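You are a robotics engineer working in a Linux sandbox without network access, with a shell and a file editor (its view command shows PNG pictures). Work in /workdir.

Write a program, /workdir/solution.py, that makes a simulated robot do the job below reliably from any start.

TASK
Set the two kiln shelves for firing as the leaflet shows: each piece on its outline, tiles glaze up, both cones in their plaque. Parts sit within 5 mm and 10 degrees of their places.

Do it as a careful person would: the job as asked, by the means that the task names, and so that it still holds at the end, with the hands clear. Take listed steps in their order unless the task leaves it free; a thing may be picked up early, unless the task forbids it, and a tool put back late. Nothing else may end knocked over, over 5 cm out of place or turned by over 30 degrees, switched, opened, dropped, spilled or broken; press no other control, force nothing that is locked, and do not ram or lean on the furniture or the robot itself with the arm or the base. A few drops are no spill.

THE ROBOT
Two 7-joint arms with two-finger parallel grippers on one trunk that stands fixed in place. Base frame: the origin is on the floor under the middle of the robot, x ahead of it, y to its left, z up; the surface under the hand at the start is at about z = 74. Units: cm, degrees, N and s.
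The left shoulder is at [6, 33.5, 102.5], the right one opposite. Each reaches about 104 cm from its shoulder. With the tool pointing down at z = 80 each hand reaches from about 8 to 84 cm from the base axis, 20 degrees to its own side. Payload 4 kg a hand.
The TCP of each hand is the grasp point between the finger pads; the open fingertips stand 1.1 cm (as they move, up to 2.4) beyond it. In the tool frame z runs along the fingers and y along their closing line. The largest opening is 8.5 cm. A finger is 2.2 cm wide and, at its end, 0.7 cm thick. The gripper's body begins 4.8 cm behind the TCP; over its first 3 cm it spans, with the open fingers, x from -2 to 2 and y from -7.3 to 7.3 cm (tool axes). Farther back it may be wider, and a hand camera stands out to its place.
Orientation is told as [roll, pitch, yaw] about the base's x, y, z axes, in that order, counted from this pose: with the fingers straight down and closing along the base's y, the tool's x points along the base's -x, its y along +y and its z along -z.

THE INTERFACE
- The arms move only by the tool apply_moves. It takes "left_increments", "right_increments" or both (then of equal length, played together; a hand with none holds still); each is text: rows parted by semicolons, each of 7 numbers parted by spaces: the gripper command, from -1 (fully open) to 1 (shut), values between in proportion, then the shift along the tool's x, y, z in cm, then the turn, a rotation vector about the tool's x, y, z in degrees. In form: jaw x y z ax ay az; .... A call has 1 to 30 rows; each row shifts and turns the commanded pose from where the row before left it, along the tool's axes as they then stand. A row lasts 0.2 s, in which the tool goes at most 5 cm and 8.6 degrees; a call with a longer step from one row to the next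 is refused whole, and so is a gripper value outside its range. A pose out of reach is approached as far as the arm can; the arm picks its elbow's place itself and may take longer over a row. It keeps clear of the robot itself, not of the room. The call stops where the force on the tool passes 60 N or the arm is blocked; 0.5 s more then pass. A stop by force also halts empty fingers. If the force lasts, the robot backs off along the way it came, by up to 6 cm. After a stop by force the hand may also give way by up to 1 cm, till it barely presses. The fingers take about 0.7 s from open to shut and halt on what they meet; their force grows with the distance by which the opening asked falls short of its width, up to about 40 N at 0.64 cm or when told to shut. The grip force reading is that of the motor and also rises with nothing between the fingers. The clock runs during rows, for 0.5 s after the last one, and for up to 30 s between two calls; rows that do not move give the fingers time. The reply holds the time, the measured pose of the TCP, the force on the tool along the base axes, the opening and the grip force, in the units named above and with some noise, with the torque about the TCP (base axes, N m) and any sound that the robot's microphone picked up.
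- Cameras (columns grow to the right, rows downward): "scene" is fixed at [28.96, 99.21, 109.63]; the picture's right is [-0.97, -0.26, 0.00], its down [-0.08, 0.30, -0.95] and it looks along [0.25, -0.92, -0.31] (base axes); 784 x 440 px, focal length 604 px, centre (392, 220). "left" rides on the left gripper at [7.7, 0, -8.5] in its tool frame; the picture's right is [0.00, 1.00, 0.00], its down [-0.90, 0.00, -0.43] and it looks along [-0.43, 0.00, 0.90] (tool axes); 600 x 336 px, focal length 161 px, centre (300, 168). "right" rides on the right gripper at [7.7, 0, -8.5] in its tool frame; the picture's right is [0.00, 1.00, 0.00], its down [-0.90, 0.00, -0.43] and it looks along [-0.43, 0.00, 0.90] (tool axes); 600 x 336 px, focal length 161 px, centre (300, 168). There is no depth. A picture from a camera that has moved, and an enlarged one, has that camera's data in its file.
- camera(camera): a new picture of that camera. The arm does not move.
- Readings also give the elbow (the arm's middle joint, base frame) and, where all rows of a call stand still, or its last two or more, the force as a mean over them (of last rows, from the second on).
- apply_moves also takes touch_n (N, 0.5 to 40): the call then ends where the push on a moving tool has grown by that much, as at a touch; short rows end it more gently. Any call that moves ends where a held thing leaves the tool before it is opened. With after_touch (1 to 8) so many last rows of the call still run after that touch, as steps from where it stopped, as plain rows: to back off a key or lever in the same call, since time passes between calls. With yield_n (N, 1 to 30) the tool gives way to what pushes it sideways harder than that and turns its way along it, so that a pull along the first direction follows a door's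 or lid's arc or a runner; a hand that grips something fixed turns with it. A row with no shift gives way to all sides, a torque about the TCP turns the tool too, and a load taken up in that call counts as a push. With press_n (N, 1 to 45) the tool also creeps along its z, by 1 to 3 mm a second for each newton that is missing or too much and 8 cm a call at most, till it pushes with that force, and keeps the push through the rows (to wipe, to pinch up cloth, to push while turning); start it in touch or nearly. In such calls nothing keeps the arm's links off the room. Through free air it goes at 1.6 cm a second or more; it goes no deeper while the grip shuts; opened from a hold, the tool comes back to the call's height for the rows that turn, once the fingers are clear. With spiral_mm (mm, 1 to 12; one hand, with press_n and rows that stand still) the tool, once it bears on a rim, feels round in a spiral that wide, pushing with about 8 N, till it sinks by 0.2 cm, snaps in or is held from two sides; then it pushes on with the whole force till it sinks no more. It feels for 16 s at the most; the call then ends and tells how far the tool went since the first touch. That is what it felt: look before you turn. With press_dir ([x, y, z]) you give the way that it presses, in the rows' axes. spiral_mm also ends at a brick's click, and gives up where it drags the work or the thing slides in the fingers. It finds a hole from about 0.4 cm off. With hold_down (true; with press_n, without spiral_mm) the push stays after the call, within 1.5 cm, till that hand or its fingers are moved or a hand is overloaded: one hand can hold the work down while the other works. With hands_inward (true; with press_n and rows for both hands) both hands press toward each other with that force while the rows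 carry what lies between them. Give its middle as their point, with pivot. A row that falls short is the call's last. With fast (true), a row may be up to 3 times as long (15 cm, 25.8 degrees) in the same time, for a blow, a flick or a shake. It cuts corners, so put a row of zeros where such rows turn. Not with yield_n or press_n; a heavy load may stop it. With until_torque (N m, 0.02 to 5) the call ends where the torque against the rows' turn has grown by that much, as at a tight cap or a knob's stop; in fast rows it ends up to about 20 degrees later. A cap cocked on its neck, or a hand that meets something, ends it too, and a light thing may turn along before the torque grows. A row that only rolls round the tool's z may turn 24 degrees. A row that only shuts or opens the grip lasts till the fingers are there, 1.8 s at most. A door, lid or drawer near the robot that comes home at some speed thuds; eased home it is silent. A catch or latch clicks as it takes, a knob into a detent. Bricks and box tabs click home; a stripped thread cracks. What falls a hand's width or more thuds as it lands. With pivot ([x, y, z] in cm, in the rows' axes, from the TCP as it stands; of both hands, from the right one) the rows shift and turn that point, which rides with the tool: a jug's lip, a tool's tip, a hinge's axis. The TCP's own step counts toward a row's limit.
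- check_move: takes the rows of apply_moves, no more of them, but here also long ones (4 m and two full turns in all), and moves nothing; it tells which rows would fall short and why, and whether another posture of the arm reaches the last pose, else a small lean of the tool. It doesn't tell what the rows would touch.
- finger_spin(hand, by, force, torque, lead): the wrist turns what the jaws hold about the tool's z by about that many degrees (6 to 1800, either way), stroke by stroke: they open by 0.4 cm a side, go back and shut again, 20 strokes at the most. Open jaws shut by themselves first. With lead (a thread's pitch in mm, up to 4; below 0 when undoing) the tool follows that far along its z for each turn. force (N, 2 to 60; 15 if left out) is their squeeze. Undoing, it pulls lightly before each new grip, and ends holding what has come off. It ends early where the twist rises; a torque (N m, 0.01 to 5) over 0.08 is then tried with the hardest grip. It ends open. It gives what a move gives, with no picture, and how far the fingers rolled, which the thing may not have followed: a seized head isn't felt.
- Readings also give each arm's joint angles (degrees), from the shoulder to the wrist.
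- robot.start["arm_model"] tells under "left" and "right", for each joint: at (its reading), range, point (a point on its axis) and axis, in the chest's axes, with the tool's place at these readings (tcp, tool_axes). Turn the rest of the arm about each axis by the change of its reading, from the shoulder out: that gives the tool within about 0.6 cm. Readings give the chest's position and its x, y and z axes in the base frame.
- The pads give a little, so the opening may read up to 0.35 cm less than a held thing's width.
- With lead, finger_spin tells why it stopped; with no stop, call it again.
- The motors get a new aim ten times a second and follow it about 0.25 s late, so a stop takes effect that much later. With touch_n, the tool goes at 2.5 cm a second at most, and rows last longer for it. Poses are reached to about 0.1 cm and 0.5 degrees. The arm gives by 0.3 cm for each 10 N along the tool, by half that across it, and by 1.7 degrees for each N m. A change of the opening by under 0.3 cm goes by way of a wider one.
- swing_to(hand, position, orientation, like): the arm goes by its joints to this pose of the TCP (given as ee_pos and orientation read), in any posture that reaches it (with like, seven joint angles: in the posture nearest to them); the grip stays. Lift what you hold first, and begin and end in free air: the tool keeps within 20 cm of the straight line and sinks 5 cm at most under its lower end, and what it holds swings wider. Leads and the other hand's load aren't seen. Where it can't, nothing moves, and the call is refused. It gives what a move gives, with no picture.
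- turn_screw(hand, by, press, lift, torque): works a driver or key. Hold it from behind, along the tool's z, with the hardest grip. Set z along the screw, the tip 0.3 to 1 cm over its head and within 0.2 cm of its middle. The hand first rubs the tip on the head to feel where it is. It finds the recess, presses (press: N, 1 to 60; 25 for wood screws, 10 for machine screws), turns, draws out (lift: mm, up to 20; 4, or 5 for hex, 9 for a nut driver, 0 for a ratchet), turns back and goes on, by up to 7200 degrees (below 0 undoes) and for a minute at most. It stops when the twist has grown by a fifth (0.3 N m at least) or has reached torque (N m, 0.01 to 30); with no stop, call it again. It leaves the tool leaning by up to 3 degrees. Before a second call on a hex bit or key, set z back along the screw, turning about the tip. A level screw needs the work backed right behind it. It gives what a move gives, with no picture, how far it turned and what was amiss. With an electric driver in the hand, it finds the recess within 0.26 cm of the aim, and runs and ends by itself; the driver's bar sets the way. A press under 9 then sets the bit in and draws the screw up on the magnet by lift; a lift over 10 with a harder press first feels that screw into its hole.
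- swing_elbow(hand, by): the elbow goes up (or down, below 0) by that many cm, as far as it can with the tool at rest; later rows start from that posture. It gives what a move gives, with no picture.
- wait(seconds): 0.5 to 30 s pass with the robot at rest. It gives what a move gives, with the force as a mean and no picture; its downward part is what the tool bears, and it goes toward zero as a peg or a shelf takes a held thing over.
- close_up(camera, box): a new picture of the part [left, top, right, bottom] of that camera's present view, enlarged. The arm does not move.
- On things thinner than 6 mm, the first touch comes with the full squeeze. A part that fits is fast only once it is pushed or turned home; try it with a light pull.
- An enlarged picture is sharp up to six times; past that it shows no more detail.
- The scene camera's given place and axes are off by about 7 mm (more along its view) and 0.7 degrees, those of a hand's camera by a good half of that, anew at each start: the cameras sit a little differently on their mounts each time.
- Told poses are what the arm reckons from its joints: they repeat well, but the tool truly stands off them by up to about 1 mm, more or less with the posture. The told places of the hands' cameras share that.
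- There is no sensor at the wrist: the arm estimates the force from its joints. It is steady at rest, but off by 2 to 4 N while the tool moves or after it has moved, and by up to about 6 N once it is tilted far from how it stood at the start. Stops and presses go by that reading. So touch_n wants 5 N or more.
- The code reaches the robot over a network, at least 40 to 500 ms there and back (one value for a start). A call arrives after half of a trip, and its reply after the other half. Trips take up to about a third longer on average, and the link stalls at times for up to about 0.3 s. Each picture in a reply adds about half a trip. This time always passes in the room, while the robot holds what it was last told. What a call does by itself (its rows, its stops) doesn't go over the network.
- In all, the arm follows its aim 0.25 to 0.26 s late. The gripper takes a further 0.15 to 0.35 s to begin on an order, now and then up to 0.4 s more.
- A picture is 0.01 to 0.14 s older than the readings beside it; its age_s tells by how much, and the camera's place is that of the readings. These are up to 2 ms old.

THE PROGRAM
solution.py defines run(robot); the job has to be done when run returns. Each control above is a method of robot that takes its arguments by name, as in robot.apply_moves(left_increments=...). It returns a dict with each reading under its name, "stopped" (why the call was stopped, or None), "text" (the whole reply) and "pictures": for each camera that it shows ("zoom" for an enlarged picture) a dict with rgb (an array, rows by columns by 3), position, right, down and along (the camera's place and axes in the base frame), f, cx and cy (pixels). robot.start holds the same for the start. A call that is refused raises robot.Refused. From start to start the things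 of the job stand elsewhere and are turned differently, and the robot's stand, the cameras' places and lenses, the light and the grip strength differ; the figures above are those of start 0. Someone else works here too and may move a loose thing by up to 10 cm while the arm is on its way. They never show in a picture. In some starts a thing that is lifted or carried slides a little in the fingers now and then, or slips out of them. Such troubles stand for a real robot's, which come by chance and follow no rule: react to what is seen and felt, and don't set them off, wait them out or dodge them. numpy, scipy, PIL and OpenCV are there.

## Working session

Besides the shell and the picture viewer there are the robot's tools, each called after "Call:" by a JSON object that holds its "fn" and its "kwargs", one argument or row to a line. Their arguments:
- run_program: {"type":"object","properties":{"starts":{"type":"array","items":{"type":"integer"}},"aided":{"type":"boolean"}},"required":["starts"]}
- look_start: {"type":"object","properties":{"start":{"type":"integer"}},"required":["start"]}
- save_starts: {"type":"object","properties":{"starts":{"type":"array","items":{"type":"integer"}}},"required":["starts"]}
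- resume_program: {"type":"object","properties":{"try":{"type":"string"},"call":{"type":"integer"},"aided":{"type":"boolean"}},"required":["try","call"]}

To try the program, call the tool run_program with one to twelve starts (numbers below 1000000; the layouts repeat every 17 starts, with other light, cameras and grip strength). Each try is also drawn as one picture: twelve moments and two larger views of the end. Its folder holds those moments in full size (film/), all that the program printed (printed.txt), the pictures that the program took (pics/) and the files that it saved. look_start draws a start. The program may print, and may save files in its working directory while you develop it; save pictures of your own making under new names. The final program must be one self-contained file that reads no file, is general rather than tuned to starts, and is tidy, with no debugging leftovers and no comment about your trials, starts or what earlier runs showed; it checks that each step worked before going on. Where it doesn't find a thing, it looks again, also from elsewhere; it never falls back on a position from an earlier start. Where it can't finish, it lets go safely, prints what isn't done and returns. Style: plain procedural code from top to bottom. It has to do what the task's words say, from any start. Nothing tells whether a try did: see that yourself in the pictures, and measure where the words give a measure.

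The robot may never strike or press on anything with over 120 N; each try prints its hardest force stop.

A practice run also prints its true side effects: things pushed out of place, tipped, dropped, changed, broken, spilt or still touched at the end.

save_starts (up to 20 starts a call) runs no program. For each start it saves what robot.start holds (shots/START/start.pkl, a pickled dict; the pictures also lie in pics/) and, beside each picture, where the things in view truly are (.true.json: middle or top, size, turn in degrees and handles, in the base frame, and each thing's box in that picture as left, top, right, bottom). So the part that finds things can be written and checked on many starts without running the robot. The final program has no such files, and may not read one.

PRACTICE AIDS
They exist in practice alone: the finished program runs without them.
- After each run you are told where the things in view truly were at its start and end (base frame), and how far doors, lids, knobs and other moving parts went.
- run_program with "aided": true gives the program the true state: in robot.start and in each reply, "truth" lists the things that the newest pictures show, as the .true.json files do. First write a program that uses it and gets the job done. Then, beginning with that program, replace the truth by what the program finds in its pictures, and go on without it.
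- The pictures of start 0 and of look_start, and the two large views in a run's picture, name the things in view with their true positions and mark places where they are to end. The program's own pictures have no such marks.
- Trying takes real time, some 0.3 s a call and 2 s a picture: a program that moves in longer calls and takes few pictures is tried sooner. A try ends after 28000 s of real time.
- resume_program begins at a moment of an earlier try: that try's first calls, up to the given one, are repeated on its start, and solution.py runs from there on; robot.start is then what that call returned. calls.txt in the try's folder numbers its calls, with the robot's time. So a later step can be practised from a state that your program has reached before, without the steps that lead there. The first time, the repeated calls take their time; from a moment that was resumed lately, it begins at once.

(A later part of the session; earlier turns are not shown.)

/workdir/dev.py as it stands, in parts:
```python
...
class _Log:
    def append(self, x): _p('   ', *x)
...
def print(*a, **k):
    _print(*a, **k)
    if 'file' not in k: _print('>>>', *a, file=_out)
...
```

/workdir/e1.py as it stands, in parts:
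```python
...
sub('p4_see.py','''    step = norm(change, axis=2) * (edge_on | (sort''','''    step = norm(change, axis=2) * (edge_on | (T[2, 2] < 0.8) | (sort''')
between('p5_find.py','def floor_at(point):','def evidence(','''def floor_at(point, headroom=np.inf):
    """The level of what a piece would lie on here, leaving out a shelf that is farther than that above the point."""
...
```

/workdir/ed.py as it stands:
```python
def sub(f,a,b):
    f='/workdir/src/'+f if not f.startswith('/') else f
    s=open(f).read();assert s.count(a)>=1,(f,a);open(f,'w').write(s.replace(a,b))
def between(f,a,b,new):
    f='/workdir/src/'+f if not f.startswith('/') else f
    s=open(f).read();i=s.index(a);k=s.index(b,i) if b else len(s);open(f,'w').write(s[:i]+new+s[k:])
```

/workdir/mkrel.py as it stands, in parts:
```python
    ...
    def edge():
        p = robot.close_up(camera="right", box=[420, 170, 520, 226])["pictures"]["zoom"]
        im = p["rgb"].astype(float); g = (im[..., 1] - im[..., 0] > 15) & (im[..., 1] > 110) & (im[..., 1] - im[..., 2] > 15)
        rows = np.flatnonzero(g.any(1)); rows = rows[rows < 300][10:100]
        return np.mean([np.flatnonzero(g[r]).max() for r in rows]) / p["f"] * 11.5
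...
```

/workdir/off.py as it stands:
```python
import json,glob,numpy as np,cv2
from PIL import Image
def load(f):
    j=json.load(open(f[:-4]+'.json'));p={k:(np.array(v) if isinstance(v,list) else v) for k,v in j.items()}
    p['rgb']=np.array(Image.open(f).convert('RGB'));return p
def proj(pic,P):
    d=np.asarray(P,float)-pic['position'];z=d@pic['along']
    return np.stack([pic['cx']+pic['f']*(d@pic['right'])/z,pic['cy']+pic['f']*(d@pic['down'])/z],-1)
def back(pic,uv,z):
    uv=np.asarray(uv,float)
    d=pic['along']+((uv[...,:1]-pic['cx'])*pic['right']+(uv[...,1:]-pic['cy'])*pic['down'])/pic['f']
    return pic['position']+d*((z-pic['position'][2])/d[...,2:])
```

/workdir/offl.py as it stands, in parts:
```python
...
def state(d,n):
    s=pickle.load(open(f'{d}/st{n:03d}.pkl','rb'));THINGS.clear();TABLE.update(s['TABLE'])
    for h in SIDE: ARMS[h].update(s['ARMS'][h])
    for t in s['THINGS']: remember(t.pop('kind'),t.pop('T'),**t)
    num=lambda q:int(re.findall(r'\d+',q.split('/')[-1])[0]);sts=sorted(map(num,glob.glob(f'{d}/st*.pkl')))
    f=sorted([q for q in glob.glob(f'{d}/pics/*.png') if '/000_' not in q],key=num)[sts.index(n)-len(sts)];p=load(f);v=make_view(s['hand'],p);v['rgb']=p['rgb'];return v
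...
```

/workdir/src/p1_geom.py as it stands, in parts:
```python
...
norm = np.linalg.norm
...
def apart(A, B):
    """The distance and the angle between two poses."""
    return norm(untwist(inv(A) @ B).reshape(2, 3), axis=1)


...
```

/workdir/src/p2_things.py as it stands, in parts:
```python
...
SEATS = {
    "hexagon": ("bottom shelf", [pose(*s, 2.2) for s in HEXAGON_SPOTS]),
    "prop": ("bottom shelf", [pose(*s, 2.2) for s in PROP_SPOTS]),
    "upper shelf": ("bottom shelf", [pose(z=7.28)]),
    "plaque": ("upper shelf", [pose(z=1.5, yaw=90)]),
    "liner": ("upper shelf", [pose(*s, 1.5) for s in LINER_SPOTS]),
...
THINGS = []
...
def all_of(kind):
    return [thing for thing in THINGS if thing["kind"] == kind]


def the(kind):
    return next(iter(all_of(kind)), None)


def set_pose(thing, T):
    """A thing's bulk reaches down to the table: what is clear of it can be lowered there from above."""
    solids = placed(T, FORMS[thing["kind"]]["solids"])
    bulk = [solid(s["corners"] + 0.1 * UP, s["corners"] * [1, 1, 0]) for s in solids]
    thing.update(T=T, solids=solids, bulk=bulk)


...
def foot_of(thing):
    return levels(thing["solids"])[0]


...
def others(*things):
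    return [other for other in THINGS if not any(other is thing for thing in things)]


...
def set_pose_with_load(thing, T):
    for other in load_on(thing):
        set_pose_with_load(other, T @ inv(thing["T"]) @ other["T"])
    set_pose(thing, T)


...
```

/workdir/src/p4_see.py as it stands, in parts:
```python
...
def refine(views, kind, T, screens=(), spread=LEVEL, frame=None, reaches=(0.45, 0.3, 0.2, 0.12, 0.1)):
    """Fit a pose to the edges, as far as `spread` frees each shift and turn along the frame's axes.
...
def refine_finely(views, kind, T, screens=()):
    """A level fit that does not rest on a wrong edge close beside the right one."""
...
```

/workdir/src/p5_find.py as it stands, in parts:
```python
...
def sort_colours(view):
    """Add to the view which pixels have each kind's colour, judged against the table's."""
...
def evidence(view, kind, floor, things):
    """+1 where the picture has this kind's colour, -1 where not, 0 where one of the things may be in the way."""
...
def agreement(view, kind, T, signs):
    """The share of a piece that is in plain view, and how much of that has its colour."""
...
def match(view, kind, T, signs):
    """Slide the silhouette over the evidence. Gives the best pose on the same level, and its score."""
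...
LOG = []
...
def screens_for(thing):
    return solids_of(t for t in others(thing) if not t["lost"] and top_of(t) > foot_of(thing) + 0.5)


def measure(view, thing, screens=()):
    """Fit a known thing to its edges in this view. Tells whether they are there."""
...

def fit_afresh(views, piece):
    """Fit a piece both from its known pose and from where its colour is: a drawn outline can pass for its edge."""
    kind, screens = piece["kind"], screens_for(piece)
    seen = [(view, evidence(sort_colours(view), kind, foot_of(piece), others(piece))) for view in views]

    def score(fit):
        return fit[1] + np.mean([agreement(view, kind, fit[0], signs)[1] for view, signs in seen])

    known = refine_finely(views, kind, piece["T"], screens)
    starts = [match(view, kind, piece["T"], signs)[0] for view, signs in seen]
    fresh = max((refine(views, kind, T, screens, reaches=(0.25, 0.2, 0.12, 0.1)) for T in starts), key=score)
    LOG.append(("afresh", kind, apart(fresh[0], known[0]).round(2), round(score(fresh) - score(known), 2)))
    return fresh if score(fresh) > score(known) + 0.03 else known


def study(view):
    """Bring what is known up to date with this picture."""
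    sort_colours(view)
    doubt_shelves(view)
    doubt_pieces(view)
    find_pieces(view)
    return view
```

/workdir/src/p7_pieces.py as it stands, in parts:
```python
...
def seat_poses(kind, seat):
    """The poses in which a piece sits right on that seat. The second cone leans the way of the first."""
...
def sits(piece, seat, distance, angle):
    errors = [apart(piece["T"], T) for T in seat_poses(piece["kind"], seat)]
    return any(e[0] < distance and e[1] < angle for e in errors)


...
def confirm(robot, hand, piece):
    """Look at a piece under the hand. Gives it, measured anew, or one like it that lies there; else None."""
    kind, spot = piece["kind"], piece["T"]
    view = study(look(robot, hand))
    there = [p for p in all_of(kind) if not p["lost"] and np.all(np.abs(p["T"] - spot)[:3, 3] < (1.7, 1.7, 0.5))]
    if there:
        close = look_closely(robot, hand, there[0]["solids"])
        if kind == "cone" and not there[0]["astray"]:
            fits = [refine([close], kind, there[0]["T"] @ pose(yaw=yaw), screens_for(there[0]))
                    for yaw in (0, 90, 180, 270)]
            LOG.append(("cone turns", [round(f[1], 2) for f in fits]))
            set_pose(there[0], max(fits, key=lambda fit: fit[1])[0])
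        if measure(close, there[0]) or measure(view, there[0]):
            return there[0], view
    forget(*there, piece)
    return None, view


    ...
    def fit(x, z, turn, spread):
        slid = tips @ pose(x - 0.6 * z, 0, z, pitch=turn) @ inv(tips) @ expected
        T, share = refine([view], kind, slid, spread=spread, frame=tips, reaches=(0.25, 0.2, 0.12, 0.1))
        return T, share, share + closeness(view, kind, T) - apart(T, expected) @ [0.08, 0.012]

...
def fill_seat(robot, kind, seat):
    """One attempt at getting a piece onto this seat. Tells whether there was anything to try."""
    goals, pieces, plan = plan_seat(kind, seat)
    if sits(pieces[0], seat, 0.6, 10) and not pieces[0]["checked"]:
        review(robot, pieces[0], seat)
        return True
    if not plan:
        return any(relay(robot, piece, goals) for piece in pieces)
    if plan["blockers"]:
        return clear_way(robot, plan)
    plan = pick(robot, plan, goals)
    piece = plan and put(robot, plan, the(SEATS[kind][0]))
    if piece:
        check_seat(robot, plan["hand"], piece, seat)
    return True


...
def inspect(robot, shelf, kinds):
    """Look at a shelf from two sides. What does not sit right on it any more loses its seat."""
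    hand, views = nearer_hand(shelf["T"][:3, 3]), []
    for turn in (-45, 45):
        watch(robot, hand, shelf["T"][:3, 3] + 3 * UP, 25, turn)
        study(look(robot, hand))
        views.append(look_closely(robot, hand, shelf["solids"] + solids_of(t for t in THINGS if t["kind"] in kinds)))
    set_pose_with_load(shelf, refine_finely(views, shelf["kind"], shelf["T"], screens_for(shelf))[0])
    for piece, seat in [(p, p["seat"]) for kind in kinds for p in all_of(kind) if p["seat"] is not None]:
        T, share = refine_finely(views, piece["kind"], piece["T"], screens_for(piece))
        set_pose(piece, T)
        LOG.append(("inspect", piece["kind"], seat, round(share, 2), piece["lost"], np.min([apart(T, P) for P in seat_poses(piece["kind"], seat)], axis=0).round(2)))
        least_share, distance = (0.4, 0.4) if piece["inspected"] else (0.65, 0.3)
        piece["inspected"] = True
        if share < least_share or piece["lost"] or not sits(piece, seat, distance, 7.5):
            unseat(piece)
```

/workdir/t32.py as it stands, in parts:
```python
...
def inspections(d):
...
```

```bash
cd /workdir && cat > t36.py <<'E'
from offl import *
from multiprocessing import Pool
KINDS=('hexagon','prop','plaque','liner','oblong')
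def events(d):
    L=open(d+'/log.txt').read().split('\n');out=[]
    for i,l in enumerate(L):
        m=re.match(r'(\d+) close_up',l)
        if m:
            k=re.match(r' +measure (\w+) \[([^\]]*)\]',L[i+1])
            if k and k.group(1) in KINDS and not L[i-1].lstrip().startswith('in hand'):
                s=None
                for q in L[i+2:i+4]:
                    z=re.match(r' +seat (\w+) (\d+)',q)
                    if z: s=int(z.group(2))
                out.append((int(m.group(1)),k.group(1),np.array(k.group(2).split(),float),s))
    return out
def one(d):
    rows=[]
    for n,kind,P,seat in events(d):
        v=state(d,n)
        c=[p for p in all_of(kind) if not p['lost']]
        if not c: continue
        p=min(c,key=lambda p:norm(p['T'][:3,3]-P))
        if p['astray']: continue
        ref=refine_finely([v],kind,p['T'],screens_for(p))
        if seat is not None and d[5:8]=='052':
            set_pose(p,min(seat_poses(kind,seat),key=lambda T:apart(T,p['T'])[1]))
        shift=apart(p['T'],ref[0])[0]
        old=refine_finely([v],kind,p['T'],screens_for(p));t=time.process_time();new=fit_afresh([v],p);t=time.process_time()-t
        rows.append((d[5:],n,kind,seat,shift,ref[1],apart(old[0],ref[0])[0],old[1],apart(new[0],ref[0])[0],new[1],t))
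    return rows
if __name__=='__main__':
    rows=sum(Pool(2).map(one,sorted(sum((glob.glob(a) for a in sys.argv[1:]),[])),chunksize=1),[]);pickle.dump(rows,open('my/t36.pkl','wb'))
    for k in KINDS:
        a=[r for r in rows if r[2]==k and r[4]>.35];b=[r for r in rows if r[2]==k and r[4]<=.35]
        print(k,'shifted',len(a),'old wrong',sum(r[6]>.2 for r in a),'new wrong',sum(r[8]>.2 for r in a),'| normal',len(b),'new moved',sum(r[8]>.1 for r in b))
    print('time',np.mean([r[-1] for r in rows]))
    for r in rows:
        if r[8]>.1: print(r[:4],np.round(r[4:],2))
E
time timeout 570 python3 t36.py 'runs/052_*' 'runs/044_*'
```

```text
hexagon shifted 65 old wrong 30 new wrong 3 | normal 291 new moved 6
prop shifted 31 old wrong 19 new wrong 4 | normal 134 new moved 0
plaque shifted 9 old wrong 1 new wrong 0 | normal 38 new moved 0
liner shifted 19 old wrong 15 new wrong 1 | normal 87 new moved 3
oblong shifted 18 old wrong 15 new wrong 2 | normal 78 new moved 1
time 0.13374821550779212
('044_start53', 122, 'hexagon', 5) [0.31 0.88 0.   0.88 0.19 0.88 0.17]
('044_start55', 367, 'oblong', 1) [0.08 0.99 0.   0.99 0.13 1.   0.1 ]
('044_start57', 316, 'liner', 0) [0.01 0.96 0.   0.96 0.16 1.   0.08]
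('044_start59', 65, 'hexagon', 1) [0.25 0.84 0.   0.84 0.1  0.95 0.16]
('044_start60', 312, 'liner', 1) [0.12 1.   0.   1.   0.21 1.   0.14]
('044_start60', 421, 'liner', 1) [0.24 1.   0.   1.   0.18 0.97 0.12]
('052_start51', 128, 'hexagon', 5) [0.5  0.92 0.3  0.83 0.3  0.83 0.14]
('052_start51', 174, 'prop', 0) [0.51 0.98 0.52 0.53 0.52 0.53 0.15]
('052_start51', 308, 'oblong', 0) [0.39 1.   0.17 0.99 0.17 0.99 0.1 ]
('052_start52', 128, 'hexagon', 5) [0.35 0.96 0.17 0.97 0.17 0.97 0.16]
('052_start52', 314, 'liner', 1) [0.65 0.99 0.73 0.96 0.19 1.   0.09]
('052_start53', 143, 'hexagon', 6) [0.5  0.93 0.13 0.96 0.13 0.96 0.18]
('052_start54', 336, 'liner', 0) [0.4  1.   0.   1.   0.16 1.   0.08]
('052_start56', 82, 'hexagon', 2) [0.49 0.94 0.22 0.9  0.22 0.9  0.13]
('052_start56', 112, 'hexagon', 4) [0.56 0.89 0.21 0.9  0.21 0.9  0.12]
('052_start56', 173, 'prop', 0) [0.69 1.   0.93 0.21 1.92 0.25 0.07]
('052_start56', 288, 'liner', 0) [0.47 0.99 0.   0.99 0.21 1.   0.09]
('052_start58', 374, 'oblong', 0) [0.72 0.87 0.67 0.56 0.24 0.74 0.19]
('052_start60', 42, 'hexagon', None) [0.06 0.42 0.   0.42 0.75 0.9  0.13]
('052_start60', 45, 'hexagon', None) [0.06 0.26 0.   0.26 0.93 0.8  0.07]
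('052_start60', 202, 'prop', 0) [0.67 1.   0.69 0.39 1.98 0.29 0.13]
('052_start60', 366, 'oblong', 1) [0.7  0.97 0.92 0.86 0.92 0.86 0.18]
('052_start62', 113, 'hexagon', 4) [0.3  0.77 0.55 0.56 0.12 0.76 0.13]
('052_start62', 158, 'hexagon', 7) [0.4  1.   0.17 0.98 0.17 0.98 0.21]
('052_start62', 174, 'prop', 0) [0.57 1.   0.59 0.29 1.93 0.4  0.09]
real	1m30.813s
user	2m53.548s
sys	0m3.088s
```

```bash
cd /workdir && python3 - <<'E'
from ed import *
between('p5_find.py','def fit_afresh(views, piece):','def study(view):','''def follow_colour(views, piece):
    """A drawn outline can pass for a piece's edge. Take the piece to be where its colour is, if it fits better there."""
    kind, screens = piece["kind"], screens_for(piece)
    if kind == "cone" or piece["astray"]:
        return
    seen = [(view, evidence(sort_colours(view), kind, foot_of(piece), others(piece))) for view in views]

    def score(fit):
        return fit[1] + np.mean([agreement(view, kind, fit[0], signs)[1] for view, signs in seen])

    known = refine_finely(views, kind, piece["T"], screens)
    starts = [match(view, kind, piece["T"], signs)[0] for view, signs in seen]
    fresh = max((refine(views, kind, T, screens, reaches=(0.25, 0.2, 0.12, 0.1)) for T in starts), key=score)
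    if fresh[1] > 0.5 and apart(fresh[0], known[0])[0] > 0.25 and score(fresh) > score(known) + 0.03:
        LOG.append(("followed colour", kind, apart(fresh[0], known[0]).round(2), round(score(fresh) - score(known), 2)))
        set_pose_with_load(piece, fresh[0])


''')
sub('p7_pieces.py','''        if measure(close, there[0]) or measure(view, there[0]):''','''        follow_colour([close], there[0])
        if measure(close, there[0]) or measure(view, there[0]):''')
sub('p7_pieces.py','''        T, share = refine_finely(views, piece["kind"], piece["T"], screens_for(piece))
        set_pose(piece, T)''','''        follow_colour(views, piece)
        T, share = refine_finely(views, piece["kind"], piece["T"], screens_for(piece))
        set_pose(piece, T)''')
E
grep -n -A3 "def follow_colour" src/p5_find.py | awk '{print length($0)}'; grep -n -B1 -A22 "def set_pose_with_load" src/p2_things.py; grep -n -A3 "^def study" src/p5_find.py
sed -i 's/new=fit_afresh(\[v\],p)/follow_colour([v],p);new=refine_finely([v],kind,p["T"],screens_for(p))/' t36.py
cat > t37.py <<'E'
from offl import *
from multiprocessing import Pool
from t32 import inspections
KINDS=('hexagon','prop','plaque','liner','oblong')
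def one(d):
    rows=[]
    for k,ns in inspections(d):
        views=[state(d,n) for n in ns];name=SEATS[k][0];sh=the(name)
        set_pose_with_load(sh,refine_finely(views,name,sh['T'],screens_for(sh))[0])
        for p in [p for p in THINGS if p['seat'] is not None and p['kind'] in KINDS and SEATS[p['kind']][0]==name]:
            kind,seat=p['kind'],p['seat'];N=min(seat_poses(kind,seat),key=lambda T:apart(T,p['T'])[1]);scr=screens_for(p);B=p['T']
            ref=refine_finely(views,kind,B,scr)
            if d[5:8]=='052': set_pose_with_load(p,N)
            shift=apart(p['T'],ref[0])[0];old=refine_finely(views,kind,p['T'],scr)
            follow_colour(views,p);new=refine_finely(views,kind,p['T'],scr);set_pose_with_load(p,B)
            rows.append((d[5:],ns[0],kind,seat,shift,ref[1],apart(old[0],ref[0])[0],old[1],apart(new[0],ref[0])[0],new[1],0))
    return rows
if __name__=='__main__':
    rows=sum(Pool(2).map(one,sorted(sum((glob.glob(a) for a in sys.argv[1:]),[])),chunksize=1),[])
    for k in KINDS:
        a=[r for r in rows if r[2]==k and r[4]>.35];b=[r for r in rows if r[2]==k and r[4]<=.35]
        print(k,'shifted',len(a),'old wrong',sum(r[6]>.2 for r in a),'new wrong',sum(r[8]>.2 for r in a),'| normal',len(b),'new moved',sum(r[8]>.1 for r in b))
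    for r in rows:
        if r[8]>.2: print(r[:4],np.round(r[4:],2))
E
time timeout 570 python3 t36.py 'runs/052_*' 'runs/044_*' 'runs/043_*'; time timeout 300 python3 t37.py 'runs/052_*' 'runs/044_*' 'runs/043_*'
```

```text
36
125
57
45
202-
203:def set_pose_with_load(thing, T):
204-    for other in load_on(thing):
205-        set_pose_with_load(other, T @ inv(thing["T"]) @ other["T"])
206-    set_pose(thing, T)
207-
208-
209-def unseat(piece):
210-    for thing in (*load_on(piece), piece):
211-        thing.update(seat=None, checked=False)
212-
213-
214-def forget(*things):
215-    THINGS[:] = others(*things)
216-
217-
218-def seats_of(kinds):
219-    return [(kind, seat) for kind in kinds for seat in range(len(SEATS[kind][1]))]
220-
221-
222-def empty_seats(kinds):
223-    taken = [(thing["kind"], thing["seat"]) for thing in THINGS if not thing["lost"]]
224-    return [place for place in seats_of(kinds) if place not in taken]
225-
263:def study(view):
264-    """Bring what is known up to date with this picture."""
265-    sort_colours(view)
266-    doubt_shelves(view)
hexagon shifted 66 old wrong 30 new wrong 3 | normal 501 new moved 5
prop shifted 31 old wrong 19 new wrong 5 | normal 237 new moved 0
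plaque shifted 9 old wrong 1 new wrong 0 | normal 74 new moved 0
liner shifted 19 old wrong 15 new wrong 0 | normal 149 new moved 0
oblong shifted 18 old wrong 15 new wrong 1 | normal 132 new moved 0
time 0.16744176171844644
('052_start51', 128, 'hexagon', 5) [0.5  0.92 0.3  0.83 0.3  0.83 0.18]
('052_start51', 174, 'prop', 0) [0.51 0.98 0.52 0.53 0.52 0.53 0.26]
('052_start51', 308, 'oblong', 0) [0.39 1.   0.17 0.99 0.17 0.99 0.12]
('052_start52', 128, 'hexagon', 5) [0.35 0.96 0.17 0.97 0.17 0.97 0.15]
('052_start52', 158, 'hexagon', 7) [0.53 1.   0.18 0.97 0.18 0.97 0.11]
('052_start53', 143, 'hexagon', 6) [0.5  0.93 0.13 0.96 0.13 0.96 0.25]
('052_start54', 217, 'prop', 0) [0.61 0.96 0.24 0.49 0.24 0.49 0.23]
('052_start54', 275, 'hexagon', 4) [0.51 1.   0.17 0.85 0.17 0.85 0.24]
('052_start56', 82, 'hexagon', 2) [0.49 0.94 0.22 0.9  0.22 0.9  0.28]
('052_start56', 112, 'hexagon', 4) [0.56 0.89 0.21 0.9  0.21 0.9  0.25]
('052_start56', 173, 'prop', 0) [0.69 1.   0.93 0.21 0.93 0.21 0.08]
('052_start56', 318, 'oblong', 0) [0.76 1.   0.17 0.98 0.17 0.98 0.25]
('052_start58', 169, 'hexagon', 6) [0.35 1.   0.19 1.   0.19 1.   0.09]
('052_start60', 42, 'hexagon', None) [0.06 0.42 0.   0.42 0.75 0.9  0.18]
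('052_start60', 45, 'hexagon', None) [0.06 0.26 0.   0.26 0.93 0.8  0.16]
('052_start60', 202, 'prop', 0) [0.67 1.   0.69 0.39 0.69 0.39 0.17]
('052_start60', 366, 'oblong', 1) [0.7  0.97 0.92 0.86 0.92 0.86 0.25]
('052_start62', 113, 'hexagon', 4) [0.3  0.77 0.55 0.56 0.14 0.8  0.25]
('052_start62', 158, 'hexagon', 7) [0.4  1.   0.17 0.98 0.17 0.98 0.28]
('052_start62', 174, 'prop', 0) [0.57 1.   0.59 0.29 0.59 0.29 0.1 ]
hexagon shifted 57 old wrong 39 new wrong 4 | normal 199 new moved 2
prop shifted 31 old wrong 18 new wrong 3 | normal 97 new moved 0
plaque shifted 8 old wrong 2 new wrong 0 | normal 30 new moved 0
liner shifted 16 old wrong 12 new wrong 4 | normal 60 new moved 3
oblong shifted 16 old wrong 15 new wrong 0 | normal 60 new moved 1
('043_start53', 363, 'liner', 0) [0.25 0.63 0.   0.63 0.46 0.66 0.  ]
('044_start53', 387, 'liner', 0) [0.22 0.63 0.   0.63 0.37 0.64 0.  ]
('044_start60', 372, 'liner', 1) [0.26 0.65 0.   0.65 0.42 0.73 0.  ]
('044_start60', 450, 'oblong', 1) [0.18 0.79 0.   0.79 0.63 0.86 0.  ]
('052_start51', 226, 'prop', 1) [0.49 0.81 0.74 0.53 0.74 0.53 0.  ]
('052_start52', 229, 'hexagon', 4) [0.35 0.62 0.32 0.64 0.32 0.64 0.  ]
('052_start53', 229, 'hexagon', 4) [0.39 0.7  0.28 0.82 0.28 0.82 0.  ]
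('052_start53', 373, 'liner', 1) [0.63 0.82 0.26 0.82 0.26 0.82 0.  ]
('052_start54', 269, 'hexagon', 4) [0.39 0.64 0.32 0.65 0.32 0.65 0.  ]
('052_start56', 222, 'prop', 0) [0.67 0.91 1.07 0.41 1.07 0.41 0.  ]
('052_start58', 255, 'hexagon', 5) [0.59 0.67 0.35 0.6  0.35 0.6  0.  ]
('052_start58', 436, 'liner', 1) [0.91 0.85 0.31 0.82 0.31 0.82 0.  ]
('052_start60', 253, 'hexagon', 4) [0.56 0.47 0.81 0.26 0.81 0.26 0.  ]
('052_start60', 253, 'prop', 0) [0.7  0.88 0.9  0.42 0.9  0.42 0.  ]
('052_start60', 398, 'liner', 0) [1.05 0.63 1.36 0.55 1.36 0.55 0.  ]
('052_start62', 386, 'liner', 0) [1.13 0.6  1.4  0.49 1.4  0.49 0.  ]
real	2m47.645s
user	5m18.835s
sys	0m3.801s

real	3m4.086s
user	5m55.593s
sys	0m2.453s
```

```bash
cd /workdir && python3 - <<'E'
from ed import *
sub('p5_find.py','''"""A drawn outline can pass for a piece's edge. Take the piece to be where its colour is, if it fits better there."""''','''"""Take a piece to be where its colour is, if it fits better there: a drawn outline can pass for its edge."""''')
sub('p7_pieces.py','''sits(pieces[0], seat, 0.6, 10) and not''','''sits(pieces[0], seat, 1, 10) and not''')
E
./build.sh final && awk 'length>120' solution.py; python3 lint.py; ./build.sh; cat sm.sh; cat chk.py | head -50
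```

```text
2076 solution.py
unused globals []
undefined in through {'pace'}
undefined in go {'pace'}
2164 solution.py
#!/bin/bash
# summary of a run folder
for d in "$@"; do f=runs/$d/log.txt; echo "== $d $(tail -1 $f | cut -c1-40)"
sed 's/np.float64//g' $f | awk '/^[0-9]/{n=$1} /^>>>|shelf plan|rake plan|pressure|shelf lost|stopped in|out of reach/{print n": "substr($0,1,170); next} /^    seat/{gsub(/[][]/,""); if ($4>0.24||$5>4) print n": "$0} /^    inspect/{gsub(/[][]/,""); if ($6>0.3||$7>4||$4<0.55||$5=="True") print n": "$0} /lowered to/{gsub(/[][]/,""); if ($5>0.25) print n": "$0} /in hand/{gsub(/[][]/,""); if ($4>0.45||$4<-0.45||$8>3||$8<-3||$10<0.55) print n": "$0}'
done
import sys, numpy as np
from itertools import product
HEX=[(0,3.342),(0,-3.342),*product((5.786,-5.786),[0]),*product((5.786,-5.786),(6.684,-6.684))]
S={'h':('B',HEX,60,76.7),'p':('B',list(product((11.77,-11.77),(5.586,-5.586))),90,78.7),'U':('B',[(0,0)],180,82.0),
   'l':('U',[(8.278,4.19),(-8.278,-4.19)],180,83.3),'o':('U',[(8.278,-3.591),(-8.278,3.591)],180,83.3),'c':('U',[(0,2.8),(0,-2.8)],180,86.4),'q':('U',[(0,0)],180,83.4)}
for line in open(sys.argv[1]):
    k,rest=line.split(':'); items=[(w.split()[0],*map(float,w.split()[1:])) for w in rest.split(';')]
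    ref={i[0]:i for i in items}; worst={};wa=0;wb=0
    for n,x,y,z,a in items:
        if n=='B': continue
        base,spots,per,zz=S[n]
        def err(b):
            _,bx,by,_,ba=ref[b];c,s=np.cos(np.radians(ba)),np.sin(np.radians(ba))
            return min(np.hypot(bx+c*u-s*v-x,by+s*u+c*v-y) for u,v in spots),abs((a-ba+per/2)%per-per/2)
        e,t=err(base);wb=max(wb,err('B')[0])
        worst[n]=max(worst.get(n,0),round(e,2));wa=max(wa,t)
        if abs(z-zz)>.11: print('  z off',n,z)
    cones=[i[4] for i in items if i[0]=='c']
    print(k,' '.join(f'{n}={v:.2f}' for n,v in worst.items()),'| angle',wa,'| vs bottom %.2f'%wb,'| cones',cones)
```

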